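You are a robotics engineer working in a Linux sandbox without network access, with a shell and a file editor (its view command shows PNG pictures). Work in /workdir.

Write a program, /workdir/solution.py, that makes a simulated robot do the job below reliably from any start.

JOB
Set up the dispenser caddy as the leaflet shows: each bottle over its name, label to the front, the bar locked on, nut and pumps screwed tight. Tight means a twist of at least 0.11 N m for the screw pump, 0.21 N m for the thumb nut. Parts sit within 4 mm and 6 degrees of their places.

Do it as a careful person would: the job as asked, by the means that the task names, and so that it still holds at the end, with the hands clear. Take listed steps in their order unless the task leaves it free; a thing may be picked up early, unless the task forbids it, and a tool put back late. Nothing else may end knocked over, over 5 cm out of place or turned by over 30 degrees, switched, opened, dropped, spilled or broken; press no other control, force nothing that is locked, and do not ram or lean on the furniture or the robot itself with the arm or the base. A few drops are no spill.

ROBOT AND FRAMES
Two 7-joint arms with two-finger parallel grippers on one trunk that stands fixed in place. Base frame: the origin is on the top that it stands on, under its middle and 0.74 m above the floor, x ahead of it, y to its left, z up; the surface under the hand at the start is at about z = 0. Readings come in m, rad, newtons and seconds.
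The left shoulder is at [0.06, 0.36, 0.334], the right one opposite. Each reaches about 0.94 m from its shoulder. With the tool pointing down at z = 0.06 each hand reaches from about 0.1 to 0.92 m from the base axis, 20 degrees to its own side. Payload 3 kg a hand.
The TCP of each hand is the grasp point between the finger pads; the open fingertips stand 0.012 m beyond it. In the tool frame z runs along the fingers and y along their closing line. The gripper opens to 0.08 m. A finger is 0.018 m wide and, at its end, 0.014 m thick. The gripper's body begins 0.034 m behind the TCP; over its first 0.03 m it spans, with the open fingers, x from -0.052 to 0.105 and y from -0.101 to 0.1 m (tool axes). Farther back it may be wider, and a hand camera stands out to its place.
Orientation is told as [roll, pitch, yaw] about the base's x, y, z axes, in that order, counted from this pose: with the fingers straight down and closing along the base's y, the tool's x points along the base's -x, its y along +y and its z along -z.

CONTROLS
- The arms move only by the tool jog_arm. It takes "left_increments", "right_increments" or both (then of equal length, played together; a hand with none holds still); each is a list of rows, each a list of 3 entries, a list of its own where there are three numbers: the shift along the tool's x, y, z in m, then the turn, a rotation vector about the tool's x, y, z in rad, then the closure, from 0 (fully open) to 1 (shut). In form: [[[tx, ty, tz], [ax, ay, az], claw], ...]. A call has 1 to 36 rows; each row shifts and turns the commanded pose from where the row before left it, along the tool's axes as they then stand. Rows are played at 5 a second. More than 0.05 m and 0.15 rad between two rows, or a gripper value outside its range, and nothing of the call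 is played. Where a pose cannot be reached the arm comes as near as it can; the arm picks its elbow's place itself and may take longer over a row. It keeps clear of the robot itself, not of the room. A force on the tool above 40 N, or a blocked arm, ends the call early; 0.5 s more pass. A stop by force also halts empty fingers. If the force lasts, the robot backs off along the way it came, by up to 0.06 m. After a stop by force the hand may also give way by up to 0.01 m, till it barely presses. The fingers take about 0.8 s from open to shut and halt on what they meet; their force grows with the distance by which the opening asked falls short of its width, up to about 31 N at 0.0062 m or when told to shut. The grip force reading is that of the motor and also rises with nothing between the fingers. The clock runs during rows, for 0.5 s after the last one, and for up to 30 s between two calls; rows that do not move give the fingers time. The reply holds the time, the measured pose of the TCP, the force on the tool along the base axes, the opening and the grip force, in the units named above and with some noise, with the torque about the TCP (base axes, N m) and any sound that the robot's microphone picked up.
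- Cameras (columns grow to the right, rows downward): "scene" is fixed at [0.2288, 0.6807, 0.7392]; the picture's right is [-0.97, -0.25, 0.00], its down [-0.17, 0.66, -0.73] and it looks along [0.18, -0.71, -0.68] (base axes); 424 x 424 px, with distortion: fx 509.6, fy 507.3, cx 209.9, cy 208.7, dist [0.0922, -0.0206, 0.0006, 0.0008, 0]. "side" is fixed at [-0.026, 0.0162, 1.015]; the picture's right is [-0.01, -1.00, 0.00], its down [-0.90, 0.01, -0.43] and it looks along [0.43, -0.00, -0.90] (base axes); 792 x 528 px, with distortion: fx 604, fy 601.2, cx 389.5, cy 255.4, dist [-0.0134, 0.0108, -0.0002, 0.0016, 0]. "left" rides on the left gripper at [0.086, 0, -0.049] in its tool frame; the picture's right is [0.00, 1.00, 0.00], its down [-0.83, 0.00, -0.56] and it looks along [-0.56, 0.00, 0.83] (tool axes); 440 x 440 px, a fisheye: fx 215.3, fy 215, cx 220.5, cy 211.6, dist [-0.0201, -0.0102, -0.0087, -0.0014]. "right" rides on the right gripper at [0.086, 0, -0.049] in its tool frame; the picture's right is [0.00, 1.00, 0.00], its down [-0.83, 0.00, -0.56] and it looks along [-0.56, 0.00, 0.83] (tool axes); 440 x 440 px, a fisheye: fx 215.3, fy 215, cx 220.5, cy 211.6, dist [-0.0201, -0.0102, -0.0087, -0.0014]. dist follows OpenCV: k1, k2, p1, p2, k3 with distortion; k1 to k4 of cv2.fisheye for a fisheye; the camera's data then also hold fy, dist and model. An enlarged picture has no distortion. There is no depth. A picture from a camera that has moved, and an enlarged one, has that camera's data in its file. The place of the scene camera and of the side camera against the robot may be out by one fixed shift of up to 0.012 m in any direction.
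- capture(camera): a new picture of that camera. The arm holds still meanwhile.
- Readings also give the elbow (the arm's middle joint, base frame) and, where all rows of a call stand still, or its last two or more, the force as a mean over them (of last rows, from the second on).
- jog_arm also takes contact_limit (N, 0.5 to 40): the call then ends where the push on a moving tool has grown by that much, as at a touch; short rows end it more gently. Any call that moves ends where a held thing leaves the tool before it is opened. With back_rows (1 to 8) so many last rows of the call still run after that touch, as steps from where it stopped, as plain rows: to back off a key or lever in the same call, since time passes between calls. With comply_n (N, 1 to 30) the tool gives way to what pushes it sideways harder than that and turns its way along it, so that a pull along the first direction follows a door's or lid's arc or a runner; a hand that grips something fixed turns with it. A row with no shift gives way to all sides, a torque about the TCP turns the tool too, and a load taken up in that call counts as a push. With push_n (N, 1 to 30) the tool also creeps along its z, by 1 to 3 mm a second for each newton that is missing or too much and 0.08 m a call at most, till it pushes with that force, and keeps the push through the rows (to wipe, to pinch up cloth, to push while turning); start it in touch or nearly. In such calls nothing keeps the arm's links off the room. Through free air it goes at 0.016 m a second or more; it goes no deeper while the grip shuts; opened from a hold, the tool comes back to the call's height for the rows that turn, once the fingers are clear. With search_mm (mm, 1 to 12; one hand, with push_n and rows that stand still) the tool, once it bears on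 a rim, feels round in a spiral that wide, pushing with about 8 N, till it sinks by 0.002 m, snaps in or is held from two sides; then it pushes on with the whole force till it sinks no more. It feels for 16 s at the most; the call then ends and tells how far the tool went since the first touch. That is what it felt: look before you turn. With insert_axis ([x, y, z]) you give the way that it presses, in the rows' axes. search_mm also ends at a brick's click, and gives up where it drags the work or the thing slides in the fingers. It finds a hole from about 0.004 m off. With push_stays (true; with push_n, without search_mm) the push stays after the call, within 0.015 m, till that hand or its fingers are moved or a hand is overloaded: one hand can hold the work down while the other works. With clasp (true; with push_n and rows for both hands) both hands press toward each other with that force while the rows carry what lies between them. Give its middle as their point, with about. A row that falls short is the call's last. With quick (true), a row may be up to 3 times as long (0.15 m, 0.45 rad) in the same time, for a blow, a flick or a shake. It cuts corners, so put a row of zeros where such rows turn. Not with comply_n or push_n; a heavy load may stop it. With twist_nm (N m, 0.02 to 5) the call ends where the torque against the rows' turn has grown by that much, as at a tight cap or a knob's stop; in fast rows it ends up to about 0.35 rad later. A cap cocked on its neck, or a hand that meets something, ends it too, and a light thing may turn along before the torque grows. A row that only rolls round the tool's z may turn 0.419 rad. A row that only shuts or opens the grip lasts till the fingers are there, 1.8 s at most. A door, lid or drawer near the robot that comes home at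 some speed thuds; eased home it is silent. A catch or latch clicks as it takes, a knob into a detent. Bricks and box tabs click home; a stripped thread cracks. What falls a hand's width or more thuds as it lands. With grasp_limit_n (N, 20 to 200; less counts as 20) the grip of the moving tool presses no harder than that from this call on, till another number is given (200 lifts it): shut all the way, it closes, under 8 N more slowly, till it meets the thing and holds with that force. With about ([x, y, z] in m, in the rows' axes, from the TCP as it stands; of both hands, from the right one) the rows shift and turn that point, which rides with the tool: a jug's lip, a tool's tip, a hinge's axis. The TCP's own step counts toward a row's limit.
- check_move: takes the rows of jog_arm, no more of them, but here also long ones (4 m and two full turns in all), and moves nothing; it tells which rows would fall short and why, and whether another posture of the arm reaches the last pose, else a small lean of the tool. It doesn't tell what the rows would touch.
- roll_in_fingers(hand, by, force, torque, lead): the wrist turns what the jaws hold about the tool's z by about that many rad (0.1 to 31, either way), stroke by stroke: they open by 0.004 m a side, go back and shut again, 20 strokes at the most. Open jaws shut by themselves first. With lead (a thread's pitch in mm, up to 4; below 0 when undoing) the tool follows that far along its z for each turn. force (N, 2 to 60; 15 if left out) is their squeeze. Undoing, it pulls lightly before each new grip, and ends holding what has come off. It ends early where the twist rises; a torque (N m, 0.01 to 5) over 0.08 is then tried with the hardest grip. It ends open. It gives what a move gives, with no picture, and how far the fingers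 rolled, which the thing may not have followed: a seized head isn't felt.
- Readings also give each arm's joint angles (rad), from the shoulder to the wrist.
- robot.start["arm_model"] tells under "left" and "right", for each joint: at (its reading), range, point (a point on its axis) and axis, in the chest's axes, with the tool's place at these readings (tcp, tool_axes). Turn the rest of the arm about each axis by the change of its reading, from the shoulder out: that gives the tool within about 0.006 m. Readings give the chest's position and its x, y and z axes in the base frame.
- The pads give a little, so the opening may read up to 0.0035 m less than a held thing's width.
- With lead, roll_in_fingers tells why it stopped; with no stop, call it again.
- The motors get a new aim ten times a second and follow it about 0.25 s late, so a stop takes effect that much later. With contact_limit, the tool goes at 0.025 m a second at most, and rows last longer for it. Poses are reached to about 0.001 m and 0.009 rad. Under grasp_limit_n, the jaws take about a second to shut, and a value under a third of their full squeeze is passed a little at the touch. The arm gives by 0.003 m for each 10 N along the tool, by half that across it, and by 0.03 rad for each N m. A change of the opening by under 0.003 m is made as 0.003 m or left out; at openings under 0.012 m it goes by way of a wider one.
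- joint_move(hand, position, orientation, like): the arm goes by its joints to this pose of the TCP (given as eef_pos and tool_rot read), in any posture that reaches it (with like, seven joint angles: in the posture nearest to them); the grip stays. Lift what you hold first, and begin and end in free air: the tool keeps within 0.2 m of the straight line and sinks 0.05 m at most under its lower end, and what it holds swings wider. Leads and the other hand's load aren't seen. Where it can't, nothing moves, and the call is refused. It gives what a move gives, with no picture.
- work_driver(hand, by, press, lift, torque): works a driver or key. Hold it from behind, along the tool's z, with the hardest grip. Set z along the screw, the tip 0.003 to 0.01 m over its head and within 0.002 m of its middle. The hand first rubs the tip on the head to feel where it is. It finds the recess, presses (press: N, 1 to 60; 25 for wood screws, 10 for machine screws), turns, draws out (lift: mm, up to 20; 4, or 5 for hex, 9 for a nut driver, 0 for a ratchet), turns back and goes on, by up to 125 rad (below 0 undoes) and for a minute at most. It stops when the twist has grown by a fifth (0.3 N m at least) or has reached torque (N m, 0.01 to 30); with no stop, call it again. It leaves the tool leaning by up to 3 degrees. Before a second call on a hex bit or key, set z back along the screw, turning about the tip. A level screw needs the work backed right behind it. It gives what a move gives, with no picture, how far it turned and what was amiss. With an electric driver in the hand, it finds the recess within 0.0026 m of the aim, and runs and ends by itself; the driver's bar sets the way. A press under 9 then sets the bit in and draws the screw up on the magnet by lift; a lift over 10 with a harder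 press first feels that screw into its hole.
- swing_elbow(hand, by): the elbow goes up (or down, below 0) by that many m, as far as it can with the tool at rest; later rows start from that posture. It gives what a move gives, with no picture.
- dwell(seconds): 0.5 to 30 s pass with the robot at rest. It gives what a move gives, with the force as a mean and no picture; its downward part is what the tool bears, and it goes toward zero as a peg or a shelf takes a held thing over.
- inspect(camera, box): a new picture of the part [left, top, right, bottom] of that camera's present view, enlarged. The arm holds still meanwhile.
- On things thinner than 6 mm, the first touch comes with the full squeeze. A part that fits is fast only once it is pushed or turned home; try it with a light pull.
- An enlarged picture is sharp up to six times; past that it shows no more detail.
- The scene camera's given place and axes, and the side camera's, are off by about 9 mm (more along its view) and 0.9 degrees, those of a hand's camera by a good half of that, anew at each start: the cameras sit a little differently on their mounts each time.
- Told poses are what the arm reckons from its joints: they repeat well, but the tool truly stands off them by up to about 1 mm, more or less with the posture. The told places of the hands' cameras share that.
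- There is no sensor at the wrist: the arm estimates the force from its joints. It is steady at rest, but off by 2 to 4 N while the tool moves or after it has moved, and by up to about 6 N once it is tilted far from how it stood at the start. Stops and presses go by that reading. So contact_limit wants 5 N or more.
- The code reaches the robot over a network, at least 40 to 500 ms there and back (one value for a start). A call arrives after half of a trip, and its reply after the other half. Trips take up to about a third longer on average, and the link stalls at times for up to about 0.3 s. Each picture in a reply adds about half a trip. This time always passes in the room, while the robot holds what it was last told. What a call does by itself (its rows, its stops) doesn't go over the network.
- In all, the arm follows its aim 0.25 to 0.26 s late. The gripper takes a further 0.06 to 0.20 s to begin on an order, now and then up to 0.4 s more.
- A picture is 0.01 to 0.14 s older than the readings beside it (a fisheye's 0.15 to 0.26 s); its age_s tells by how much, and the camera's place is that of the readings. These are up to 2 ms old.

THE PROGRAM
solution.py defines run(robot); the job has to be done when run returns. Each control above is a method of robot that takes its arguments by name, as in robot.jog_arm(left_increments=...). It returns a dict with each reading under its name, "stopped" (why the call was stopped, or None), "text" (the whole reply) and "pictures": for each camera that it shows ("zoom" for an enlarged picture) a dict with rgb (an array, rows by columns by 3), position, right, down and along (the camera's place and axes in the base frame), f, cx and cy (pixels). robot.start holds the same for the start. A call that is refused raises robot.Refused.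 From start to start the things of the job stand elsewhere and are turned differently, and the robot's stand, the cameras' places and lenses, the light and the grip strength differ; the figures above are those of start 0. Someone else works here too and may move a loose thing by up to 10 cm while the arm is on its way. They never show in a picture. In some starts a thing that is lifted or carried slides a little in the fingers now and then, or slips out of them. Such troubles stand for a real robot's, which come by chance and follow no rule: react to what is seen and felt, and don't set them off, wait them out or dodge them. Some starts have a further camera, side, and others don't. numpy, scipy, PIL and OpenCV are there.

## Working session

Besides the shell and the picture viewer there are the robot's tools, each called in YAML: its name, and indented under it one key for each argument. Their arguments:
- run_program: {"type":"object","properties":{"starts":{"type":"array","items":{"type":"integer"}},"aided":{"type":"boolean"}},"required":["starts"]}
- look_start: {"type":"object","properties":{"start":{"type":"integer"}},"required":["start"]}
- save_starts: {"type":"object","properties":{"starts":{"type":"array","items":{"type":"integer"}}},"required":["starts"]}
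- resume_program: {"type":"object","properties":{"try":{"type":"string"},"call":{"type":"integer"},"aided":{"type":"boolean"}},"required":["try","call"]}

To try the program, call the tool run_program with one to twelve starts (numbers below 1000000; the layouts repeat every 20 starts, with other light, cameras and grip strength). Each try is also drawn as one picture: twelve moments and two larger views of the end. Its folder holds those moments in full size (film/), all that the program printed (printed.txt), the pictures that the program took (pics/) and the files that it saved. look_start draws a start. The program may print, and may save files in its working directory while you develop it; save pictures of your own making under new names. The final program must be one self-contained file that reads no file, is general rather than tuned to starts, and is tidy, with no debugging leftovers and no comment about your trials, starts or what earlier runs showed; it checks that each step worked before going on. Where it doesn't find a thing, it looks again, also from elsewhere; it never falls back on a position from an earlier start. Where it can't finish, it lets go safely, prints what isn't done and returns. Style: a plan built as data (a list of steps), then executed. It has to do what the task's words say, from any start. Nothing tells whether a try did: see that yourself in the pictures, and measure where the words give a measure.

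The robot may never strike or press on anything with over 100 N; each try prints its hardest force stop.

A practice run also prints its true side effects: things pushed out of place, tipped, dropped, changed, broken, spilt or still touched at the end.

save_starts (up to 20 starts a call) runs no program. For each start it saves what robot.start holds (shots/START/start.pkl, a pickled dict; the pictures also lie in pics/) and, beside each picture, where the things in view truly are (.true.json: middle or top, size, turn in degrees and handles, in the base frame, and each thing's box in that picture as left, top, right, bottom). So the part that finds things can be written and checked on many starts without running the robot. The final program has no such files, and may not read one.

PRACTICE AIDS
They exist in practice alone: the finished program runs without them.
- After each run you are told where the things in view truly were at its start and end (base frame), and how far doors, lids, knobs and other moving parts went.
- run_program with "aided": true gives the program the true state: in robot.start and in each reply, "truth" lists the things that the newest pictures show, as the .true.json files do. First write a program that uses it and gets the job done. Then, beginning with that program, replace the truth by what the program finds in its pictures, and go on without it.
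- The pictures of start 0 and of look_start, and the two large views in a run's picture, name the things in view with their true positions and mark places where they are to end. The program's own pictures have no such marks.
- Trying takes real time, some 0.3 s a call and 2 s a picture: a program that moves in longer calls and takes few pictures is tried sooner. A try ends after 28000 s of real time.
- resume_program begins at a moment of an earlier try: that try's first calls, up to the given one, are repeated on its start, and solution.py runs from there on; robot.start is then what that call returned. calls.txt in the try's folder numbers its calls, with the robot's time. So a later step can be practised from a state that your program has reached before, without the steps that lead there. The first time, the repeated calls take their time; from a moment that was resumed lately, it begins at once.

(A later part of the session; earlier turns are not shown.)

```bash
cd /workdir && for r in 116 122; do echo "== $r"; grep -v check_move runs/051_start$r/log.txt | grep -n "  > " | grep -v "CONTACT\|torque grew" | cut -c1-300; done; grep -h "  > " runs/0{44,49,51}_*/log.txt | grep -v "check_move\|CONTACT\|torque grew\|held thing left" | cut -c20-200 | sed 's/\[[^]]*\]//g' | sort | uniq -c | sort -rn | head -20
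```

```text
== 116
59:[ 287   500  982]    > jog_arm l [0.228, 0.1082, 0.0294] [-1.4, -0.2, 0.4] stops so far: 1, the hardest at 40 N | stopped in row 1 (left hand): the force on the tool passed its limit at 40 N (the readings are from after the stop); the commanded pose is now the measured one
60:[ 288   501  984]    > dwell r [0.36, -0.3601, 0.5601] [0.3, 0.2, -0.2] stops so far: 1, the hardest at 40 N
61:[ 289   502  988]    > jog_arm l [0.2277, 0.1083, 0.059] [-2.1, -1.4, -2.8] stops so far: 1, the hardest at 40 N
62:[ 291   504  991]    > jog_arm l [0.2273, 0.1097, 0.17] [-2.2, 0.5, -1.6] stops so far: 1, the hardest at 40 N
63:[ 292   506  996]    > joint_move l [0.4071, 0.2638, 0.1677] [0.4, -0.1, -0.6] stops so far: 1, the hardest at 40 N
64:[ 293   509  998]    > joint_move l [0.4555, 0.487, 0.17] [0.6, 0.9, -1.8] stops so far: 1, the hardest at 40 N
65:[ 294   512 1002]    > jog_arm l [0.4557, 0.4874, 0.0423] [0.6, 1.3, -1.0] stops so far: 1, the hardest at 40 N
66:[ 295   514 1004]    > dwell r [0.36, -0.3601, 0.5601] [0.1, 0.1, -0.1] stops so far: 1, the hardest at 40 N
68:[ 298   516 1008]    > jog_arm l [0.457, 0.4883, 0.0432] [-0.2, 1.7, -1.6] stops so far: 1, the hardest at 40 N
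69:[ 299   518 1009]    > jog_arm l [0.4577, 0.4898, 0.0428] [-0.2, 1.8, -1.6] stops so far: 1, the hardest at 40 N
70:[ 300   519 1011]    > jog_arm l [0.4571, 0.4886, 0.0434] [0.2, 0.0, -1.3] stops so far: 1, the hardest at 40 N
71:[ 301   520 1017]    > jog_arm l [0.4585, 0.489, 0.0178] [0.2, 0.7, 2.1] stops so far: 1, the hardest at 40 N
73:[ 302   527 1020]    > jog_arm l [0.4582, 0.4888, 0.0179] [-0.1, 0.0, -0.2] stops so far: 1, the hardest at 40 N
74:[ 303   528 1021]    > dwell r [0.36, -0.3601, 0.5601] [0.1, 0.1, 0.0] stops so far: 1, the hardest at 40 N
75:[ 304   530 1022]    > jog_arm l [0.4452, 0.476, 0.0843] [0.3, 0.8, -0.4] stops so far: 1, the hardest at 40 N
76:[ 306   534 1025]    > joint_move l [0.4483, 0.5603, 0.1188] [0.0, -0.2, -1.3] stops so far: 1, the hardest at 40 N
77:[ 307   536 1026]    > joint_move l [0.424, 0.6006, 0.1496] [-0.7, 0.3, -0.3] stops so far: 1, the hardest at 40 N
78:[ 308   538 1027]    > joint_move l [0.416, 0.5954, 0.1812] [0.6, 0.2, -0.3] stops so far: 1, the hardest at 40 N
79:[ 309   539 1028]    > jog_arm l [0.416, 0.5954, 0.181] [0.6, 0.3, -0.3] stops so far: 1, the hardest at 40 N
80:[ 310   541 1029]    > dwell r [0.36, -0.3601, 0.5601] [0.2, 0.2, 0.0] stops so far: 1, the hardest at 40 N
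81:[ 311   542 1030]    > dwell r [0.36, -0.3601, 0.5601] [0.1, 0.1, 0.0] stops so far: 1, the hardest at 40 N
82:[ 315   543 1036]    > joint_move l [0.4623, 0.3628, 0.1813] [-0.5, -0.2, 0.6] stops so far: 1, the hardest at 40 N
83:[ 316   551 1037]    > dwell r [0.36, -0.3601, 0.5601] [0.1, 0.2, -0.2] stops so far: 1, the hardest at 40 N
86:[ 322   552 1054]    > jog_arm l [0.4622, 0.3628, 0.1812] [-0.6, -0.2, 0.5] stops so far: 1, the hardest at 40 N
87:[ 323   559 1055]    > dwell r [0.36, -0.3601, 0.5601] [0.1, 0.1, -0.2] stops so far: 1, the hardest at 40 N
88:[ 324   560 1057]    > joint_move l [0.4574, 0.4876, 0.0837] [-1.2, 0.6, -0.3] stops so far: 1, the hardest at 40 N
89:[ 325   565 1058]    > dwell r [0.36, -0.3601, 0.5601] [0.1, 0.2, -0.2] stops so far: 1, the hardest at 40 N
91:[ 328   566 1063]    > jog_arm l [0.4574, 0.4867, 0.0131] [-0.1, 0.6, -0.3] stops so far: 1, the hardest at 40 N
92:[ 329   572 1064]    > jog_arm l [0.4566, 0.4877, 0.0131] [0.2, 0.4, 0.0] stops so far: 1, the hardest at 40 N
93:[ 330   573 1064]    > jog_arm l [0.4573, 0.4866, 0.0129] [-1.2, 1.2, -0.3] stops so far: 1, the hardest at 40 N
94:[ 331   574 1065]    > jog_arm l [0.4572, 0.4866, 0.0128] [-1.0, 0.9, -0.2] stops so far: 1, the hardest at 40 N
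95:[ 332   576 1067]    > dwell r [0.36, -0.3601, 0.5601] [0.1, 0.0, -0.2] stops so far: 1, the hardest at 40 N
96:[ 333   577 1069]    > jog_arm l [0.4569, 0.4866, 0.0432] [-1.3, 1.0, -2.3] stops so far: 1, the hardest at 40 N
97:[ 335   579 1073]    > jog_arm l [0.4567, 0.487, 0.1698] [-1.0, 0.2, -0.7] stops so far: 1, the hardest at 40 N
98:[ 336   581 1076]    > joint_move l [0.4538, 0.2429, 0.1701] [-0.1, 0.0, -0.5] stops so far: 1, the hardest at 40 N
99:[ 337   584 1079]    > joint_move l [0.3158, 0.0462, 0.1693] [0.5, -0.8, -0.3] stops so far: 1, the hardest at 40 N
100:[ 338   586 1081]    > jog_arm l [0.3171, 0.0446, 0.162] [-0.2, 0.3, -0.9] stops so far: 1, the hardest at 40 N
101:[ 339   587 1082]    > dwell r [0.36, -0.3601, 0.5601] [0.2, 0.0, -0.2] stops so far: 1, the hardest at 40 N
104:[ 342   589 1091]    > jog_arm l [0.3751, 0.054, 0.1432] [-0.2, 0.8, 0.1] stops so far: 1, the hardest at 40 N
105:[ 343   594 1093]    > dwell r [0.36, -0.3601, 0.5601] [0.2, 0.1, -0.1] stops so far: 1, the hardest at 40 N
107:[ 346   596 1097]    > jog_arm l [0.3749, 0.0542, 0.143] [0.1, -0.7, -0.8] stops so far: 1, the hardest at 40 N
108:[ 347   598 1097]    > jog_arm l [0.375, 0.0542, 0.1436] [0.1, 0.5, -0.9] stops so far: 1, the hardest at 40 N
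109:[ 348   599 1098]    > jog_arm l [0.375, 0.0542, 0.1436] [0.1, 0.5, -0.9] stops so far: 1, the hardest at 40 N
112:[ 350   608 1113]    > jog_arm l [0.375, 0.0543, 0.111] [1.4, 0.8, -0.2] stops so far: 1, the hardest at 40 N
113:[ 351   609 1114]    > dwell r [0.36, -0.3601, 0.5601] [0.3, 0.0, -0.1] stops so far: 1, the hardest at 40 N
114:[ 352   611 1117]    > jog_arm l [0.3747, 0.0544, 0.1816] [-0.2, -0.1, -0.9] stops so far: 1, the hardest at 40 N
115:[ 354   614 1119]    > joint_move l [0.4006, 0.1079, 0.2232] [0.0, 0.3, -1.0] stops so far: 1, the hardest at 40 N
116:[ 355   617 1120]    > jog_arm l [0.4001, 0.108, 0.2233] [-0.4, 0.6, -0.4] stops so far: 1, the hardest at 40 N
117:[ 356   619 1120]    > dwell r [0.36, -0.3601, 0.5601] [0.3, 0.0, -0.1] stops so far: 1, the hardest at 40 N
118:[ 357   620 1121]    > dwell r [0.36, -0.3601, 0.5601] [0.3, 0.0, -0.1] stops so far: 1, the hardest at 40 N
119:[ 361   622 1127]    > joint_move l [0.3124, 0.0491, 0.2235] [1.3, 0.5, 0.0] stops so far: 1, the hardest at 40 N
120:[ 362   628 1128]    > dwell r [0.36, -0.3601, 0.5601] [0.3, 0.0, -0.1] stops so far: 1, the hardest at 40 N
123:[ 366   629 1142]    > joint_move l [0.3121, -0.0066, 0.189] [-0.3, 0.1, -0.9] stops so far: 1, the hardest at 40 N
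124:[ 367   638 1143]    > dwell r [0.36, -0.3601, 0.5601] [0.3, 0.0, 0.0] stops so far: 1, the hardest at 40 N
125:[ 371   639 1148]    > joint_move l [0.347, -0.0962, 0.1963] [-1.6, 0.1, 0.0] stops so far: 1, the hardest at 40 N
126:[ 372   642 1149]    > joint_move l [0.3779, -0.1649, 0.1888] [-0.7, -0.8, 0.2] stops so far: 1, the hardest at 40 N
127:[ 373   644 1150]    > dwell r [0.36, -0.3601, 0.5601] [0.2, 0.0, -0.1] stops so far: 1, the hardest at 40 N
130:[ 379   645 1165]    > jog_arm l [0.378, -0.1647, 0.1889] [-0.7, -0.8, 0.3] stops so far: 1, the hardest at 40 N
131:[ 380   656 1166]    > dwell r [0.36, -0.3601, 0.5601] [0.3, 0.0, 0.0] stops so far: 1, the hardest at 40 N
132:[ 381   658 1168]    > joint_move l [0.2408, -0.0982, 0.1291] [-1.2, -0.3, -0.3] stops so far: 1, the hardest at 40 N
133:[ 382   660 1169]    > joint_move l [0.2138, -0.1012, 0.0849] [-0.9, 0.3, 0.5] stops so far: 1, the hardest at 40 N
134:[ 383   662 1170]    > jog_arm l [0.2738, -0.1008, 0.0843] [-0.6, -0.5, 0.5] stops so far: 1, the hardest at 40 N
135:[ 384   663 1170]    > dwell r [0.36, -0.3601, 0.5601] [0.1, -0.3, -0.1] stops so far: 1, the hardest at 40 N
137:[ 387   664 1175]    > jog_arm l [0.2689, -0.1176, 0.0162] [0.9, 0.3, 0.7] stops so far: 1, the hardest at 40 N
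138:[ 388   669 1175]    > jog_arm l [0.2691, -0.1176, 0.0173] [1.0, 0.5, 0.0] stops so far: 1, the hardest at 40 N
139:[ 389   670 1176]    > jog_arm l [0.2686, -0.1175, 0.0169] [0.9, 0.8, 0.0] stops so far: 1, the hardest at 40 N
140:[ 390   672 1177]    > jog_arm l [0.2686, -0.1175, 0.0168] [0.9, 0.8, 0.0] stops so far: 1, the hardest at 40 N
141:[ 391   673 1179]    > dwell r [0.36, -0.3601, 0.5601] [0.1, -0.3, -0.1] stops so far: 1, the hardest at 40 N
142:[ 392   674 1182]    > jog_arm l [0.268, -0.1171, 0.0466] [0.9, 0.4, -0.7] stops so far: 1, the hardest at 40 N
143:[ 394   676 1185]    > jog_arm l [0.2675, -0.1171, 0.1301] [1.4, -0.4, -0.9] stops so far: 1, the hardest at 40 N
144:[ 395   678 1188]    > joint_move l [0.2923, 0.0751, 0.1514] [1.0, -0.2, 0.0] stops so far: 1, the hardest at 40 N
145:[ 396   680 1190]    > joint_move l [0.3615, 0.1569, 0.1681] [-1.3, -0.8, -0.5] stops so far: 1, the hardest at 40 N
146:[ 397   682 1191]    > dwell r [0.36, -0.3601, 0.5601] [0.1, -0.2, -0.1] stops so far: 1, the hardest at 40 N
149:[ 400   684 1198]    > jog_arm l [0.3612, 0.1573, 0.1434] [-0.9, -1.4, -1.0] stops so far: 1, the hardest at 40 N
150:[ 401   687 1200]    > dwell r [0.36, -0.3601, 0.5601] [0.2, -0.2, -0.2] stops so far: 1, the hardest at 40 N
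153:[ 404   689 1207]    > jog_arm l [0.3625, 0.1565, 0.1431] [-1.9, -0.7, -2.0] stops so far: 1, the hardest at 40 N
154:[ 405   692 1209]    > jog_arm l [0.3623, 0.1578, 0.1441] [-2.5, -1.4, -1.3] stops so far: 1, the hardest at 40 N
155:[ 406   693 1211]    > jog_arm l [0.3624, 0.1565, 0.1435] [-1.9, 0.2, -1.4] stops so far: 1, the hardest at 40 N
158:[ 408   698 1220]    > jog_arm l [0.361, 0.1569, 0.1285] [-1.3, -0.9, 1.0] stops so far: 1, the hardest at 40 N
159:[ 409   699 1221]    > dwell r [0.36, -0.3601, 0.5601] [0.1, -0.3, -0.2] stops so far: 1, the hardest at 40 N
160:[ 410   701 1224]    > jog_arm l [0.3796, 0.158, 0.196] [-0.9, -0.1, -0.9] stops so far: 1, the hardest at 40 N
161:[ 412   704 1226]    > joint_move l [0.4051, 0.2013, 0.2454] [0.3, 0.4, -0.8] stops so far: 1, the hardest at 40 N
162:[ 413   706 1227]    > jog_arm l [0.4052, 0.2013, 0.2452] [0.4, 0.4, -0.8] stops so far: 1, the hardest at 40 N
163:[ 414   708 1227]    > dwell r [0.36, -0.3601, 0.5601] [0.2, -0.3, -0.1] stops so far: 1, the hardest at 40 N
164:[ 415   709 1228]    > dwell r [0.36, -0.3601, 0.5601] [0.2, -0.3, -0.2] stops so far: 1, the hardest at 40 N
165:[ 419   710 1234]    > joint_move l [0.3154, 0.1114, 0.2451] [1.1, -0.8, 0.1] stops so far: 1, the hardest at 40 N
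166:[ 420   718 1235]    > dwell r [0.36, -0.3601, 0.5601] [0.2, -0.4, -0.2] stops so far: 1, the hardest at 40 N
169:[ 425   719 1240]    > jog_arm l [0.3154, 0.1113, 0.2451] [0.9, 0.4, -0.3] stops so far: 1, the hardest at 40 N
170:[ 426   723 1241]    > dwell r [0.36, -0.3601, 0.5601] [0.2, -0.3, -0.2] stops so far: 1, the hardest at 40 N
171:[ 427   725 1242]    > joint_move l [0.36, 0.1566, 0.1944] [1.3, -0.3, 0.0] stops so far: 1, the hardest at 40 N
172:[ 428   727 1243]    > dwell r [0.36, -0.3601, 0.5601] [0.3, -0.4, -0.2] stops so far: 1, the hardest at 40 N
175:[ 431   728 1249]    > jog_arm l [0.3606, 0.156, 0.1244] [0.6, 0.5, 0.1] stops so far: 1, the hardest at 40 N
176:[ 432   734 1250]    > jog_arm l [0.3598, 0.1558, 0.1253] [0.1, -0.3, -0.1] stops so far: 1, the hardest at 40 N
177:[ 433   735 1250]    > jog_arm l [0.3605, 0.1559, 0.1246] [0.6, -0.8, 1.1] stops so far: 1, the hardest at 40 N
178:[ 434   736 1253]    > jog_arm l [0.36, 0.1567, 0.1243] [-0.4, 3.0, 1.6] stops so far: 1, the hardest at 40 N
179:[ 435   737 1256]    > dwell r [0.36, -0.3601, 0.5601] [0.4, -0.4, -0.2] stops so far: 1, the hardest at 40 N
180:[ 436   738 1278]    > jog_arm l [0.3595, 0.1564, 0.1236] [-3.8, 1.7, 1.1] stops so far: 1, the hardest at 40 N
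181:[ 437   749 1280]    > jog_arm l [0.3592, 0.1564, 0.1235] [1.0, -0.2, 0.2] stops so far: 1, the hardest at 40 N
182:[ 438   751 1281]    > dwell r [0.36, -0.3601, 0.5601] [0.3, -0.4, -0.3] stops so far: 1, the hardest at 40 N
183:[ 439   752 1284]    > jog_arm l [0.36, 0.1564, 0.1949] [0.3, 0.1, 1.3] stops so far: 1, the hardest at 40 N
184:[ 440   756 1285]    > dwell r [0.36, -0.3601, 0.5601] [0.2, -0.5, -0.3] stops so far: 1, the hardest at 40 N
188:[ 445   757 1289]    > jog_arm l [0.36, 0.1565, 0.1946] [0.3, 0.1, 1.3] stops so far: 1, the hardest at 40 N
189:[ 446   760 1290]    > dwell r [0.36, -0.3601, 0.5601] [0.2, -0.5, -0.3] stops so far: 1, the hardest at 40 N
190:[ 447   761 1293]    > joint_move l [0.3608, 0.1566, 0.1949] [1.8, -0.5, 0.4] stops so far: 1, the hardest at 40 N
191:[ 448   766 1294]    > dwell r [0.36, -0.3601, 0.5601] [0.3, -0.5, -0.3] stops so far: 1, the hardest at 40 N
194:[ 451   768 1299]    > jog_arm l [0.3598, 0.1558, 0.1249] [0.1, -0.1, -0.1] stops so far: 1, the hardest at 40 N
195:[ 452   773 1300]    > jog_arm l [0.3609, 0.1562, 0.126] [0.0, -0.6, 0.2] stops so far: 1, the hardest at 40 N
196:[ 453   774 1301]    > jog_arm l [0.3598, 0.1559, 0.1248] [0.8, 0.0, 0.5] stops so far: 1, the hardest at 40 N
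197:[ 454   775 1303]    > jog_arm l [0.3596, 0.1566, 0.1248] [1.1, 0.2, 0.3] stops so far: 1, the hardest at 40 N
198:[ 455   777 1307]    > dwell r [0.36, -0.3601, 0.5601] [0.3, -0.4, -0.3] stops so far: 1, the hardest at 40 N
199:[ 456   778 1322]    > jog_arm l [0.3595, 0.1567, 0.1242] [-1.5, 3.3, 0.8] stops so far: 1, the hardest at 40 N
200:[ 457   786 1324]    > jog_arm l [0.3601, 0.1557, 0.1241] [0.6, 0.2, 0.5] stops so far: 1, the hardest at 40 N
201:[ 458   787 1324]    > dwell r [0.36, -0.3601, 0.5601] [0.2, -0.4, -0.3] stops so far: 1, the hardest at 40 N
202:[ 459   788 1327]    > jog_arm l [0.36, 0.1566, 0.1939] [0.2, 0.1, 0.3] stops so far: 1, the hardest at 40 N
203:[ 460   792 1328]    > dwell r [0.36, -0.3601, 0.5601] [0.3, -0.4, -0.3] stops so far: 1, the hardest at 40 N
207:[ 465   793 1332]    > jog_arm l [0.3599, 0.1566, 0.1938] [0.1, 0.1, -0.1] stops so far: 1, the hardest at 40 N
208:[ 466   796 1332]    > dwell r [0.36, -0.3601, 0.5601] [0.2, -0.4, -0.3] stops so far: 1, the hardest at 40 N
209:[ 467   797 1335]    > joint_move l [0.3611, 0.157, 0.1945] [0.7, 0.1, -0.5] stops so far: 1, the hardest at 40 N
210:[ 468   802 1336]    > dwell r [0.36, -0.3601, 0.5601] [0.3, -0.5, -0.3] stops so far: 1, the hardest at 40 N
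213:[ 471   804 1340]    > jog_arm l [0.3599, 0.156, 0.1249] [0.1, 0.2, 0.8] stops so far: 1, the hardest at 40 N
214:[ 472   809 1341]    > jog_arm l [0.3599, 0.1559, 0.1253] [0.6, -0.1, 1.5] stops so far: 1, the hardest at 40 N
215:[ 473   810 1342]    > jog_arm l [0.3594, 0.157, 0.1242] [0.5, -0.1, -0.5] stops so far: 1, the hardest at 40 N
216:[ 474   811 1344]    > jog_arm l [0.3596, 0.1569, 0.1243] [0.6, -0.2, -0.2] stops so far: 1, the hardest at 40 N
217:[ 475   812 1347]    > dwell r [0.36, -0.3601, 0.5601] [0.3, -0.4, -0.3] stops so far: 1, the hardest at 40 N
218:[ 476   814 1372]    > jog_arm l [0.3596, 0.1569, 0.1237] [0.5, 0.0, 0.3] stops so far: 1, the hardest at 40 N
219:[ 477   824 1374]    > jog_arm l [0.3596, 0.1567, 0.1234] [0.4, 0.3, 0.2] stops so far: 1, the hardest at 40 N
220:[ 478   825 1375]    > dwell r [0.36, -0.3601, 0.5601] [0.3, -0.4, -0.3] stops so far: 1, the hardest at 40 N
221:[ 479   827 1376]    > jog_arm l [0.3597, 0.1569, 0.1939] [0.8, -0.8, -1.0] stops so far: 1, the hardest at 40 N
222:[ 480   830 1377]    > dwell r [0.36, -0.3601, 0.5601] [0.2, -0.4, -0.3] stops so far: 1, the hardest at 40 N
< truncated lines 131-1133 >
...9, 0.1495] [-0.5, 0.6, 2.9] stops so far: 1, the hardest at 40 N
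699:[1198  2108 2913]    > joint_move r [0.4953, -0.1627, 0.1642] [0.7, -0.7, 1.4] stops so far: 1, the hardest at 40 N
700:[1199  2111 2914]    > joint_move r [0.4197, -0.1931, 0.1982] [-0.5, -1.8, 2.9] stops so far: 1, the hardest at 40 N
701:[1200  2114 2915]    > jog_arm r [0.4199, -0.1931, 0.1982] [-1.0, -0.8, 2.6] stops so far: 1, the hardest at 40 N
702:[1201  2115 2916]    > dwell r [0.4199, -0.1931, 0.1982] [-1.1, -0.8, 2.5] stops so far: 1, the hardest at 40 N
703:[1202  2116 2916]    > dwell r [0.4199, -0.1931, 0.1982] [-1.1, -0.8, 2.6] stops so far: 1, the hardest at 40 N
704:[1206  2118 2922]    > joint_move r [0.3297, -0.1032, 0.1984] [-2.2, -0.5, -0.7] stops so far: 1, the hardest at 40 N
705:[1207  2125 2923]    > dwell r [0.3297, -0.1032, 0.1983] [-2.3, -0.5, -0.7] stops so far: 1, the hardest at 40 N
708:[1213  2127 2937]    > jog_arm r [0.3297, -0.1032, 0.1983] [-2.3, -0.4, -0.7] stops so far: 1, the hardest at 40 N
709:[1214  2136 2938]    > dwell r [0.3297, -0.1032, 0.1983] [-2.3, -0.5, -0.7] stops so far: 1, the hardest at 40 N
710:[1215  2138 2941]    > joint_move r [0.3741, -0.1478, 0.1821] [-0.7, -0.7, 2.5] stops so far: 1, the hardest at 40 N
711:[1216  2141 2941]    > dwell r [0.3739, -0.148, 0.1824] [-0.6, -0.7, 2.5] stops so far: 1, the hardest at 40 N
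713:[1219  2142 2946]    > jog_arm r [0.3744, -0.149, 0.1123] [0.4, 1.0, 1.6] stops so far: 1, the hardest at 40 N
714:[1220  2147 2947]    > jog_arm r [0.3739, -0.1477, 0.1125] [0.8, 1.3, 1.6] stops so far: 1, the hardest at 40 N
715:[1221  2148 2947]    > jog_arm r [0.3744, -0.1478, 0.1129] [0.1, -1.2, 0.5] stops so far: 1, the hardest at 40 N
716:[1222  2150 2948]    > jog_arm r [0.3743, -0.1478, 0.1129] [0.0, -1.2, 0.8] stops so far: 1, the hardest at 40 N
717:[1223  2151 2950]    > dwell r [0.3743, -0.1478, 0.1129] [0.1, -1.2, 0.7] stops so far: 1, the hardest at 40 N
718:[1224  2152 2957]    > jog_arm r [0.3751, -0.1476, 0.2205] [0.4, -1.5, 0.7] stops so far: 1, the hardest at 40 N
719:[1226  2157 2960]    > joint_move r [0.4672, -0.0171, 0.2365] [-1.2, -0.6, 0.5] stops so far: 1, the hardest at 40 N
720:[1227  2159 2963]    > joint_move r [0.4212, 0.0161, 0.2406] [-0.8, -0.2, 1.1] stops so far: 1, the hardest at 40 N
721:[1228  2161 2964]    > dwell r [0.4213, 0.0159, 0.2406] [-0.8, -0.3, 1.1] stops so far: 1, the hardest at 40 N
724:[1231  2162 2974]    > jog_arm r [0.4188, 0.0155, 0.1509] [0.9, -2.8, 0.0] stops so far: 1, the hardest at 40 N
725:[1232  2168 2975]    > dwell r [0.4188, 0.0159, 0.1512] [0.7, -2.5, 0.1] stops so far: 1, the hardest at 40 N
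728:[1235  2170 2980]    > jog_arm r [0.4198, 0.0155, 0.151] [0.6, -2.0, 0.7] stops so far: 1, the hardest at 40 N
729:[1236  2172 2981]    > jog_arm r [0.4198, 0.0156, 0.1509] [0.6, -1.8, 0.4] stops so far: 1, the hardest at 40 N
730:[1237  2174 2983]    > jog_arm r [0.4199, 0.0155, 0.1509] [-0.6, -1.8, 0.0] stops so far: 1, the hardest at 40 N
733:[1239  2180 2992]    > jog_arm r [0.4199, 0.0156, 0.1325] [0.0, 1.0, 2.6] stops so far: 1, the hardest at 40 N
734:[1240  2181 2993]    > dwell r [0.4199, 0.0156, 0.1326] [0.0, 1.0, 2.7] stops so far: 1, the hardest at 40 N
735:[1241  2183 2995]    > jog_arm r [0.4192, 0.0152, 0.2031] [-1.8, -0.1, -0.4] stops so far: 1, the hardest at 40 N
736:[1243  2186 2997]    > joint_move r [0.3756, -0.0304, 0.218] [-0.9, -1.5, 2.3] stops so far: 1, the hardest at 40 N
737:[1244  2189 2997]    > jog_arm r [0.3757, -0.0303, 0.2178] [-0.9, -1.5, 2.2] stops so far: 1, the hardest at 40 N
738:[1245  2190 2998]    > dwell r [0.3757, -0.0303, 0.2179] [-0.9, -1.5, 2.1] stops so far: 1, the hardest at 40 N
739:[1246  2192 2999]    > dwell r [0.3757, -0.0303, 0.2179] [-1.0, -1.5, 2.2] stops so far: 1, the hardest at 40 N
740:[1250  2193 3003]    > joint_move r [0.479, -0.0094, 0.2178] [-1.4, 0.9, 1.6] stops so far: 1, the hardest at 40 N
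741:[1251  2198 3004]    > dwell r [0.479, -0.0094, 0.2179] [-1.4, 0.9, 1.7] stops so far: 1, the hardest at 40 N
744:[1256  2200 3010]    > jog_arm r [0.479, -0.0094, 0.2178] [-1.5, 0.9, 1.6] stops so far: 1, the hardest at 40 N
745:[1257  2205 3011]    > dwell r [0.479, -0.0094, 0.2179] [-1.5, 0.9, 1.6] stops so far: 1, the hardest at 40 N
746:[1258  2206 3011]    > joint_move r [0.4192, 0.0149, 0.1999] [-1.7, -1.5, 0.4] stops so far: 1, the hardest at 40 N
747:[1259  2208 3012]    > dwell r [0.4193, 0.0149, 0.1999] [-1.4, -1.0, 0.0] stops so far: 1, the hardest at 40 N
750:[1262  2209 3017]    > jog_arm r [0.4201, 0.0147, 0.1297] [1.1, -1.4, 0.5] stops so far: 1, the hardest at 40 N
751:[1263  2215 3018]    > jog_arm r [0.4201, 0.0146, 0.1298] [0.6, -1.7, 0.1] stops so far: 1, the hardest at 40 N
752:[1264  2216 3018]    > jog_arm r [0.419, 0.015, 0.1299] [0.9, -1.2, -0.3] stops so far: 1, the hardest at 40 N
753:[1265  2217 3020]    > jog_arm r [0.419, 0.0151, 0.1298] [0.9, -0.9, -0.1] stops so far: 1, the hardest at 40 N
754:[1266  2219 3024]    > dwell r [0.419, 0.0151, 0.1298] [0.9, -0.9, -0.1] stops so far: 1, the hardest at 40 N
755:[1267  2220 3039]    > jog_arm r [0.4204, 0.0152, 0.1284] [1.1, 1.7, 6.6] stops so far: 1, the hardest at 40 N
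756:[1268  2226 3041]    > jog_arm r [0.4205, 0.0151, 0.1283] [-0.9, 0.0, 2.2] stops so far: 1, the hardest at 40 N
757:[1269  2227 3042]    > dwell r [0.4205, 0.0151, 0.1284] [-0.9, -0.1, 2.2] stops so far: 1, the hardest at 40 N
758:[1270  2229 3044]    > jog_arm r [0.4194, 0.0142, 0.197] [-2.0, -0.8, 2.1] stops so far: 1, the hardest at 40 N
759:[1271  2232 3045]    > dwell r [0.4194, 0.0142, 0.1968] [-2.0, -0.9, 2.1] stops so far: 1, the hardest at 40 N
763:[1276  2234 3049]    > jog_arm r [0.4194, 0.0142, 0.1968] [-2.0, -0.9, 2.1] stops so far: 1, the hardest at 40 N
764:[1277  2237 3049]    > dwell r [0.4194, 0.0142, 0.1968] [-2.0, -0.9, 2.1] stops so far: 1, the hardest at 40 N
765:[1278  2239 3050]    > joint_move r [0.4194, 0.0142, 0.1968] [-1.1, 0.2, 1.9] stops so far: 1, the hardest at 40 N
766:[1279  2241 3053]    > joint_move r [0.4196, 0.015, 0.198] [-1.5, -1.6, 2.7] stops so far: 1, the hardest at 40 N
767:[1280  2246 3054]    > dwell r [0.4196, 0.015, 0.198] [-1.5, -1.6, 2.8] stops so far: 1, the hardest at 40 N
770:[1283  2247 3058]    > jog_arm r [0.4198, 0.0153, 0.1289] [0.8, -1.3, 3.1] stops so far: 1, the hardest at 40 N
771:[1284  2253 3059]    > jog_arm r [0.4195, 0.0153, 0.1279] [0.8, -0.7, 3.1] stops so far: 1, the hardest at 40 N
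772:[1285  2254 3060]    > jog_arm r [0.4206, 0.0141, 0.1287] [0.7, -1.5, 1.8] stops so far: 1, the hardest at 40 N
773:[1286  2255 3061]    > jog_arm r [0.4207, 0.0144, 0.1287] [0.9, -1.4, 1.5] stops so far: 1, the hardest at 40 N
774:[1287  2257 3063]    > dwell r [0.4207, 0.0145, 0.1287] [0.8, -1.4, 1.5] stops so far: 1, the hardest at 40 N
775:[1288  2258 3076]    > jog_arm r [0.4203, 0.0154, 0.1266] [-0.8, 3.0, 4.3] stops so far: 1, the hardest at 40 N
776:[1289  2264 3078]    > jog_arm r [0.4203, 0.0153, 0.1265] [-0.9, -0.4, -0.1] stops so far: 1, the hardest at 40 N
777:[1290  2265 3079]    > dwell r [0.4203, 0.0154, 0.1266] [-0.8, -0.5, -0.1] stops so far: 1, the hardest at 40 N
778:[1291  2267 3081]    > jog_arm r [0.4202, 0.0144, 0.1959] [0.1, -1.1, 1.8] stops so far: 1, the hardest at 40 N
779:[1292  2270 3082]    > dwell r [0.4202, 0.0144, 0.1957] [0.1, -1.1, 1.8] stops so far: 1, the hardest at 40 N
783:[1297  2272 3086]    > jog_arm r [0.4202, 0.0144, 0.1957] [0.1, -1.2, 1.8] stops so far: 1, the hardest at 40 N
784:[1298  2275 3087]    > dwell r [0.4202, 0.0144, 0.1957] [0.1, -1.2, 1.9] stops so far: 1, the hardest at 40 N
785:[1299  2276 3088]    > joint_move r [0.42, 0.0144, 0.196] [-1.0, 0.4, 0.2] stops so far: 1, the hardest at 40 N
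786:[1300  2278 3091]    > joint_move r [0.4201, 0.0158, 0.1965] [-0.5, -2.1, 0.9] stops so far: 1, the hardest at 40 N
787:[1301  2283 3091]    > dwell r [0.4201, 0.0158, 0.1965] [-0.4, -2.0, 0.9] stops so far: 1, the hardest at 40 N
790:[1304  2285 3096]    > jog_arm r [0.4195, 0.0149, 0.127] [-0.6, -1.0, 3.8] stops so far: 1, the hardest at 40 N
791:[1305  2290 3097]    > jog_arm r [0.4194, 0.0151, 0.1272] [-1.4, -0.8, 2.8] stops so far: 1, the hardest at 40 N
792:[1306  2292 3098]    > jog_arm r [0.4201, 0.0137, 0.1263] [-1.3, -0.7, 2.2] stops so far: 1, the hardest at 40 N
793:[1307  2293 3099]    > jog_arm r [0.4203, 0.0142, 0.1264] [-1.2, -0.1, 3.0] stops so far: 1, the hardest at 40 N
794:[1308  2294 3103]    > dwell r [0.4203, 0.0142, 0.1264] [-1.3, -0.2, 3.0] stops so far: 1, the hardest at 40 N
795:[1309  2296 3118]    > jog_arm r [0.4205, 0.0151, 0.1247] [0.0, -0.6, 5.6] stops so far: 1, the hardest at 40 N
796:[1310  2302 3119]    > jog_arm r [0.4199, 0.014, 0.1229] [-0.3, -2.3, 0.2] stops so far: 1, the hardest at 40 N
797:[1311  2303 3120]    > dwell r [0.4199, 0.0141, 0.1231] [-0.3, -2.3, 0.2] stops so far: 1, the hardest at 40 N
798:[1312  2304 3122]    > jog_arm r [0.4198, 0.0143, 0.194] [-1.0, -2.2, 1.7] stops so far: 1, the hardest at 40 N
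799:[1313  2308 3123]    > dwell r [0.4197, 0.0143, 0.1938] [-1.1, -2.1, 1.7] stops so far: 1, the hardest at 40 N
803:[1318  2309 3127]    > jog_arm r [0.4197, 0.0143, 0.1938] [-1.1, -2.2, 1.7] stops so far: 1, the hardest at 40 N
804:[1319  2313 3128]    > dwell r [0.4197, 0.0143, 0.1938] [-1.1, -2.2, 1.6] stops so far: 1, the hardest at 40 N
805:[1320  2314 3129]    > joint_move r [0.42, 0.0143, 0.1944] [-0.4, -1.7, 1.2] stops so far: 1, the hardest at 40 N
806:[1321  2316 3132]    > joint_move r [0.4197, 0.0152, 0.1948] [-1.2, -0.5, 1.5] stops so far: 1, the hardest at 40 N
807:[1322  2321 3133]    > dwell r [0.4197, 0.0152, 0.1949] [-1.2, -0.5, 1.4] stops so far: 1, the hardest at 40 N
810:[1325  2323 3138]    > jog_arm r [0.4197, 0.0152, 0.1258] [-0.3, -0.9, 1.0] stops so far: 1, the hardest at 40 N
811:[1326  2328 3139]    > jog_arm r [0.4193, 0.0149, 0.1255] [-0.4, -1.2, 1.0] stops so far: 1, the hardest at 40 N
812:[1327  2329 3140]    > jog_arm r [0.4193, 0.0149, 0.1255] [-0.4, -1.1, 1.0] stops so far: 1, the hardest at 40 N
813:[1328  2330 3142]    > jog_arm r [0.4193, 0.0149, 0.1254] [-0.4, -1.4, 0.7] stops so far: 1, the hardest at 40 N
814:[1329  2332 3145]    > dwell r [0.4193, 0.0149, 0.1254] [-0.4, -1.4, 0.7] stops so far: 1, the hardest at 40 N
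815:[1330  2333 3160]    > jog_arm r [0.4197, 0.0153, 0.1235] [0.1, 0.7, 5.6] stops so far: 1, the hardest at 40 N
816:[1331  2339 3163]    > jog_arm r [0.4198, 0.0153, 0.1235] [-1.6, -1.0, 1.7] stops so far: 1, the hardest at 40 N
817:[1332  2341 3164]    > dwell r [0.4198, 0.0153, 0.1235] [-1.6, -0.9, 1.6] stops so far: 1, the hardest at 40 N
818:[1333  2342 3167]    > jog_arm r [0.4193, 0.014, 0.1923] [-0.7, -1.0, -0.7] stops so far: 1, the hardest at 40 N
819:[1334  2346 3168]    > dwell r [0.4193, 0.0141, 0.1922] [-0.7, -0.9, -0.7] stops so far: 1, the hardest at 40 N
823:[1339  2348 3172]    > jog_arm r [0.4193, 0.0141, 0.1922] [-0.7, -0.9, -0.8] stops so far: 1, the hardest at 40 N
824:[1340  2351 3172]    > dwell r [0.4193, 0.0141, 0.1922] [-0.8, -0.9, -0.8] stops so far: 1, the hardest at 40 N
825:[1341  2352 3174]    > joint_move r [0.4197, 0.014, 0.1923] [-0.9, -1.0, 0.4] stops so far: 1, the hardest at 40 N
826:[1342  2354 3177]    > joint_move r [0.4196, 0.0155, 0.1941] [-0.9, 0.6, 2.8] stops so far: 1, the hardest at 40 N
827:[1343  2360 3178]    > dwell r [0.4198, 0.0154, 0.194] [-0.9, 0.4, 2.6] stops so far: 1, the hardest at 40 N
830:[1346  2361 3183]    > jog_arm r [0.4202, 0.0147, 0.1238] [-0.8, -0.9, 3.7] stops so far: 1, the hardest at 40 N
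831:[1347  2367 3183]    > jog_arm r [0.4198, 0.0152, 0.1242] [-1.0, -1.6, 2.9] stops so far: 1, the hardest at 40 N
832:[1348  2368 3184]    > jog_arm r [0.4202, 0.0147, 0.1241] [-0.4, -0.8, 2.0] stops so far: 1, the hardest at 40 N
833:[1349  2369 3186]    > jog_arm r [0.4203, 0.0148, 0.1242] [-0.3, -0.7, 2.0] stops so far: 1, the hardest at 40 N
834:[1350  2371 3189]    > dwell r [0.4203, 0.0148, 0.1242] [-0.3, -0.7, 2.0] stops so far: 1, the hardest at 40 N
835:[1351  2372 3198]    > jog_arm r [0.42, 0.0154, 0.123] [0.2, 1.7, 4.2] stops so far: 1, the hardest at 40 N
836:[1352  2375 3200]    > jog_arm r [0.4198, 0.0148, 0.1223] [-1.0, -0.2, 1.6] stops so far: 1, the hardest at 40 N
837:[1353  2376 3201]    > dwell r [0.4198, 0.0149, 0.1224] [-1.0, -0.2, 1.6] stops so far: 1, the hardest at 40 N
838:[1354  2377 3203]    > jog_arm r [0.4199, 0.014, 0.1921] [-0.8, -0.7, -0.6] stops so far: 1, the hardest at 40 N
839:[1355  2381 3204]    > dwell r [0.42, 0.0139, 0.1931] [-0.5, -0.3, -0.7] stops so far: 1, the hardest at 40 N
843:[1359  2382 3209]    > joint_move r [0.3835, 0.0135, 0.1969] [0.2, -0.2, 2.8] stops so far: 1, the hardest at 40 N
844:[1360  2388 3210]    > jog_arm r [0.3835, 0.0135, 0.1969] [0.1, -0.2, 2.8] stops so far: 1, the hardest at 40 N
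845:[1361  2389 3211]    > dwell r [0.3835, 0.0135, 0.1969] [0.1, -0.2, 2.8] stops so far: 1, the hardest at 40 N
846:[1362  2391 3212]    > dwell r [0.3835, 0.0135, 0.1969] [0.2, -0.2, 2.8] stops so far: 1, the hardest at 40 N
847:[1366  2392 3216]    > joint_move r [0.4873, 0.034, 0.1969] [-1.8, -0.7, 1.9] stops so far: 1, the hardest at 40 N
848:[1367  2397 3216]    > dwell r [0.4873, 0.0339, 0.1972] [-1.4, -0.6, 1.6] stops so far: 1, the hardest at 40 N
849:[1370  2399 3221]    > joint_move r [0.505, -0.1764, 0.4193] [-1.0, -0.6, 2.7] stops so far: 1, the hardest at 40 N
850:[1371  2403 3223]    > joint_move r [0.3596, -0.3606, 0.5594] [-0.8, -0.6, 1.7] stops so far: 1, the hardest at 40 N
852:[1372  2406 3225]    > dwell r [0.36, -0.3603, 0.5594] [-0.8, -0.6, 1.7] stops so far: 1, the hardest at 40 N
    433   > dwell r   stops so far: 1, the hardest at 40 N
    369   > jog_arm r   stops so far: 1, the hardest at 40 N
    264   > jog_arm l   stops so far: 2, the hardest at 40 N
    253   > dwell r   stops so far: 2, the hardest at 40 N
    250   > jog_arm l   stops so far: 1, the hardest at 40 N
    140   > joint_move r   stops so far: 1, the hardest at 40 N
    106   > joint_move l   stops so far: 2, the hardest at 40 N
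     92   > jog_arm r   stops so far: 2, the hardest at 40 N
     85   > joint_move l   stops so far: 1, the hardest at 40 N
     44   > joint_move r   stops so far: 2, the hardest at 40 N
      1   > jog_arm r   stops so far: 1, the hardest at 40 N | stopped in row 1 (right hand): the force on the tool passed its limit at 40 N (the re
      1   > jog_arm l   stops so far: 2, the hardest at 40 N | stopped in row 16 (left hand): the force on the tool passed its limit at 40 N (the rea
      1   > jog_arm l   stops so far: 1, the hardest at 40 N | stopped in row 2 (left hand): the force on the tool passed its limit at 40 N (the re
      1   > jog_arm l   stops so far: 1, the hardest at 40 N | stopped in row 1 (left hand): the force on the tool passed its limit at 40 N (the read
      1   > dwell r   heard: thud
```

```bash
cd /workdir && for r in 051_start124 051_start117 049_start104; do echo "== $r"; grep -v check_move runs/$r/log.txt | sed -n '/PICK bar/,/SET bar True.*caddy/p' | cut -c1-170; done; cat dev/show.py; cat dev/extra_pinch.txt | head -30
```

```text
== 051_start124
[ 333   511  986] PICK bar right spot[ 8.5 -0.  13.2] z[-0.26  0.   -0.97] x[ 0.97 -0.   -0.26] out [ 0.  0. 30.]
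[ 342   520  993]  refit bar s1.0 m0.97 o0.84 d [-1.8 -0.3  0. ] [0.  0.  0.7] [181.  122.6  12. ] y-85 t0.0 err[ 1.  -0.4  0. ] dy0 T0
[ 354   536 1009]  refit bar s0.9 m0.99 o0.84 d [ 0.4  0.4 -0.6] [-0.1 -0.  -0. ] [270.6  47.7 147.2] y-78 t0.2 err[ 0.6 -0.3 -0.8] dy0 T0
[ 354   536 1011]  refit caddy s0.3 m0.71 o0.74 d [-0.8  0.1  0. ] [0. 0. 1.] [327.2  63.4   0. ] y-77 t0.0 err[ 0.2 -0.6  1. ] dy0 T0
[ 358   543 1020]  refit bar s0.9 m0.99 o0.84 d [-0.2 -0.1  0. ] [-0.1  0.   0. ] [327.7  60.7 129.6] y-77 t0.4 err[ 0.7 -0.2 -0.4] dy0 T0
[ 362   546 1030]    > jog_arm r [0.3299, 0.0513, 0.1259] [1.8, 1.5, 0.4] stopped in row 20 (right hand): CONTACT
[ 366   554 1035]  refit bar s0.9 m0.99 o0.81 d [-0.  -0.4 -0.6] [-2.7 -0.7 -0. ] [328.   58.8 129.3] y-77 t2.9 err[ 0.  -0.  -0.7] dy0 T3
[ 370   558 1046]    > jog_arm r [0.3311, 0.0516, 0.1279] [0.1, -0.3, 1.5] stopped in row 19 (right hand): CONTACT
[ 374   564 1052]  refit bar s0.9 m0.99 o0.84 d [-0.1 -0.2 -0.2] [-2.3 -0.5 -0. ] [329.7  59.7 129.7] y-77 t2.4 err[ 0.7 -0.2 -0.3] dy-0 T2
[ 378   568 1064]    > jog_arm r [0.3297, 0.0525, 0.1215] [1.6, -1.0, 2.9] stopped in row 25 (right hand): CONTACT
[ 382   577 1069]  refit bar s0.3 m0.48 o0.78 d [ 0.4 -1.1 -1.3] [-5.  -1.2 -0. ] [328.6  61.4 128.9] y-77 t4.9 err[ 0.6 -0.4 -0.1] dy0 T5
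[ 386   580 1076]    > jog_arm r [0.329, 0.053, 0.1329] [0.2, -2.4, 2.2] stopped in row 15 (right hand): CONTACT
[ 390   586 1081]  refit bar s0.2 m0.44 o0.83 d [0.  0.3 0.2] [-0.2 -0.1 -0. ] [326.4  63.2 130.4] y-77 t0.2 err[ 0.4  0.2 -0.6] dy0 T1
[ 392   588 1098]    > jog_arm r [0.3287, 0.0515, 0.1115] [1.2, -2.0, 2.1] stopped in row 35 (right hand): CONTACT
[ 392   596 1098] SET bar True z -0.2 on caddy
== 051_start117
[ 324   613 1073] PICK bar left spot[6.6 0.  6.4] z[-0.26  0.   -0.97] x[-0.97  0.    0.26] out [ 0.  0. 30.]
[ 330   630 1080]  refit bar s0.9 m0.96 o0.90 d [-0.1  0.5  0. ] [ 0.  0. -0.] [215.2 104.8  12. ] y-87 t0.0 err[-0.8  0.8  0. ] dy0 T0
[ 342   650 1102]  refit bar s0.9 m0.97 o0.83 d [-0.4 -0.4 -0.5] [-0.  -0.  -0.2] [334.8 130.  147.8] y-110 t0.1 err[-1.2  0.  -1.2] dy0 T0
[ 342   650 1104]  refit caddy s0.8 m0.86 o0.74 d [0.1 0.1 0. ] [ 0.  0. -0.] [392.7 113.   -0. ] y-110 t0.0 err[-0.3  1.   1. ] dy-1 T0
[ 346   658 1115]  refit bar s0.9 m0.96 o0.83 d [-0.3 -0.4  0.1] [-0.1  0.   0. ] [391.  109.8 129.9] y-109 t0.1 err[-1.  -0.2 -1.1] dy-0 T0
[ 350   664 1131]    > jog_arm l [0.3897, 0.1046, 0.1143] [-1.7, -2.7, -1.3] stopped in row 25 (left hand): CONTACT
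[ 354   674 1140]  refit bar s0.9 m0.97 o0.79 d [ 0.  -0.4 -0.3] [-4.   1.4 -0. ] [391.5 110.8 130.3] y-110 t4.2 err[-1.4 -1.  -0.7] dy-1 T4
[ 358   680 1159]    > jog_arm l [0.3915, 0.1034, 0.1147] [-3.4, -2.8, -1.6] stopped in row 28 (left hand): CONTACT
[ 362   690 1168]  refit bar s1.0 m0.97 o0.82 d [-0.2 -0.4 -0.1] [-4.1  1.5 -0. ] [393.6 109.9 130.1] y-110 t4.4 err[-1.3 -0.9  0.1] dy-1 T4
[ 366   696 1178]    > jog_arm l [0.3905, 0.1057, 0.1254] [-1.4, -0.7, -2.9] stopped in row 14 (left hand): CONTACT
[ 370   702 1184]  refit bar s1.0 m0.97 o0.81 d [ 0.1  0.2 -0.3] [-0.  0. -0.] [392.3 112.1 129.8] y-110 t0.2 err[-0.7 -0.9 -0.2] dy-1 T0
[ 373   707 1196]    > jog_arm l [0.3889, 0.1047, 0.1148] [-1.7, -1.5, -0.2] stopped in row 25 (left hand): CONTACT
[ 377   716 1204]  refit bar s1.0 m0.97 o0.83 d [-0.  -0.3 -1.6] [-3.6  1.3 -0. ] [390.6 111.8 128.5] y-110 t3.5 err[-1.4 -1.  -1.5] dy-1 T4
[ 381   722 1221]    > jog_arm l [0.3885, 0.1027, 0.1043] [0.3, -1.4, -2.0] stopped in row 35 (left hand): CONTACT
[ 381   730 1221] SET bar True z -1.2 on caddy
== 049_start104
[ 362   620 1255] PICK bar right spot[ 8.5 -0.  13.2] z[-0.26  0.   -0.97] x[ 0.97 -0.   -0.26] out [ 0.  0. 30.]
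[ 371   630 1264]  refit bar s1.0 m0.96 o0.87 d [-0.8  0.2  0. ] [0.  0.  0.9] [180.2 123.9  12. ] y-84 t0.0 err[ 0.2  0.9 -0. ] dy1 T0
[ 383   646 1279]  refit bar s0.9 m0.96 o0.83 d [ 0.7  0.5 -0.3] [-0.1  0.   0.1] [268.5  48.7 147.9] y-78 t0.3 err[ 0.5  1.7 -0.1] dy1 T0
[ 383   646 1281]  refit caddy s0.3 m0.72 o0.74 d [-0.1  2.3  0. ] [0.  0.  0.7] [325.8  65.5   0. ] y-77 t0.0 err[-1.2  1.5  1. ] dy-0 T0
[ 387   654 1290]  refit bar s0.9 m0.98 o0.80 d [ 0.2  0.5 -0. ] [-0.1  0.   0. ] [327.   62.7 130.3] y-77 t0.2 err[-0.   1.7 -0.7] dy1 T0
[ 391   658 1303]    > jog_arm r [0.328, 0.0547, 0.1221] [1.3, -1.3, -0.4] stopped in row 25 (right hand): CONTACT
[ 395   667 1312]  refit bar s0.9 m0.97 o0.74 d [ 0.4 -1.6 -0.5] [-5.2 -0.2 -0.3] [326.6  62.6 130.1] y-78 t5.4 err[ 0.6 -0.2  0.1] dy-1 T5
[ 399   672 1326]    > jog_arm r [0.3294, 0.0541, 0.1207] [-2.1, 0.8, -0.3] stopped in row 28 (right hand): CONTACT
[ 403   682 1332]  refit bar s0.6 m0.76 o0.76 d [ 1.1 -0.8 -1.1] [-3.7  0.3  0.2] [329.1  63.3 128.8] y-77 t3.6 err[ 1.1  0.5 -0.2] dy0 T3
[ 407   686 1342]    > jog_arm r [0.3278, 0.0552, 0.1339] [-0.7, 0.0, 0.0] stopped in row 16 (right hand): CONTACT
[ 411   692 1348]  refit bar s0.7 m0.80 o0.77 d [-0.4  0.4  0.1] [0.3 0.  0.1] [327.7  64.9 130.1] y-77 t0.7 err[0.7 0.8 0.1] dy1 T3
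[ 415   697 1357]    > jog_arm r [0.3252, 0.0557, 0.1342] [-1.3, -1.3, 0.8] stopped in row 13 (right hand): CONTACT
[ 419   703 1364]  refit bar s0.6 m0.75 o0.78 d [-0.2  0.2  0.2] [ 0.2 -0.   0.1] [325.6  64.6 130.4] y-77 t0.4 err[1.6 0.6 0.4] dy1 T3
[ 423   707 1373]    > jog_arm r [0.3251, 0.0543, 0.134] [-0.8, 0.0, 1.2] stopped in row 14 (right hand): CONTACT
[ 427   713 1378]  refit bar s0.6 m0.75 o0.77 d [-0.6  0.4  0.4] [ 0.2 -0.  -0. ] [324.3  63.2 130.6] y-77 t0.2 err[ 1.3  0.2 -0.4] dy1 T2
[ 431   717 1386]    > jog_arm r [0.3258, 0.0527, 0.1333] [1.2, -1.1, -1.2] stopped in row 15 (right hand): CONTACT
[ 435   723 1391]  refit bar s0.7 m0.82 o0.75 d [-0.3  0.4  0.2] [0.5 0.1 0.1] [325.6  61.  130.3] y-77 t0.3 err[ 0.6  1.  -0.7] dy1 T2
[ 438   727 1403]    > jog_arm r [0.3286, 0.0525, 0.1131] [-0.3, -0.6, 0.2] stopped in row 36 (right hand): CONTACT
[ 438   735 1403] SET bar True z 0.3 on caddy
"""show.py RUN call... : zoom pictures (with true things drawn) -> v/a.png ; -r raw"""
import sys; sys.path.insert(0,'/workdir/dev')
from bench import *
A=sys.argv[1:]; raw='-r' in A; mark='-m' in A; A=[a for a in A if a[0]!='-']; run='/workdir/runs/'+A[0]; C=list(map(int,A[1:])); V,M=views_of(run,min(C)-6,max(C)+2); mounts(run,M); ims=[]
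for c in C:
    v=max((v for v in V if v.i<=c),key=lambda v:v.i); w=v if raw or not v.detail else v.detail
    im=draw(w,[t for t in true_items(v.truth) if t.name!='leaflet'] if mark else [],sc=1); im=cv2.resize(im,(400,400),interpolation=cv2.INTER_AREA); cv2.putText(im,f'{v.i}{v.side[0]}',(3,14),0,.5,(0,255,255)); ims.append(im)
cv2.imwrite('/workdir/dev/v/a.png',grid(ims,min(4,len(ims))))
bar=j.bar
for lean,flip in ((0.8,0),(0.35,1),(0.55,0),(0.0,0)):
  try:
    j.examine(bar); out('bar',err(bar)); room=Room(j.scene); opts=[]
    for grp in holds_on(bar,bar.pose,3):
        if bar.grip(grp[0][1]) is bar.pinch:
            for _,gr in grp:
                H=bar.pose@gr
                if abs(HALF-tilt_of(H)-lean)<.05 and (lean==0 or (H[2,0]>0)!=bool(flip)) and hand_at(H,.05).corners[:,2].min()>.0004:
                    for a in j.arms: opts.append((a.strain(H),a,gr))
                    break
    _,arm,gr=by_cost(opts)[0]; j.use(arm); out('PINCH',lean,arm.side,gr[:3,3]*1e3,'fits',hand_fits(arm,bar.pose@gr,bar.opening(gr),room))
    j.refit(bar,j.approach(arm,bar,gr),[0.3*RESTING,RESTING])
    try: arm.take(bar,gr)
    finally: out('opening',arm.opening,arm.reading('contact_force'),arm.reading('finger_force'))
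    P0=arm.pose
    arm.go([shifted(P0,.04*Z)],SLOW,contact_limit=14); arm.go([shifted(P0,.12*Z),shifted(P0,.12*Z+.1*Y),shifted(P0,.12*Z+.05*X),shifted(P0,.05*Z)]); arm.look(bar.corners); out('held',arm.opening,err(bar),arm.reading('contact_force'))
    j.set_down(arm,Place(standing(bar.pose[:3,3]*(1,1,0),heading(bar.pose[:3,0])))); arm.let_go()
  except Trouble as t:
    out('TROUBLE',t); j.stand_back()
```

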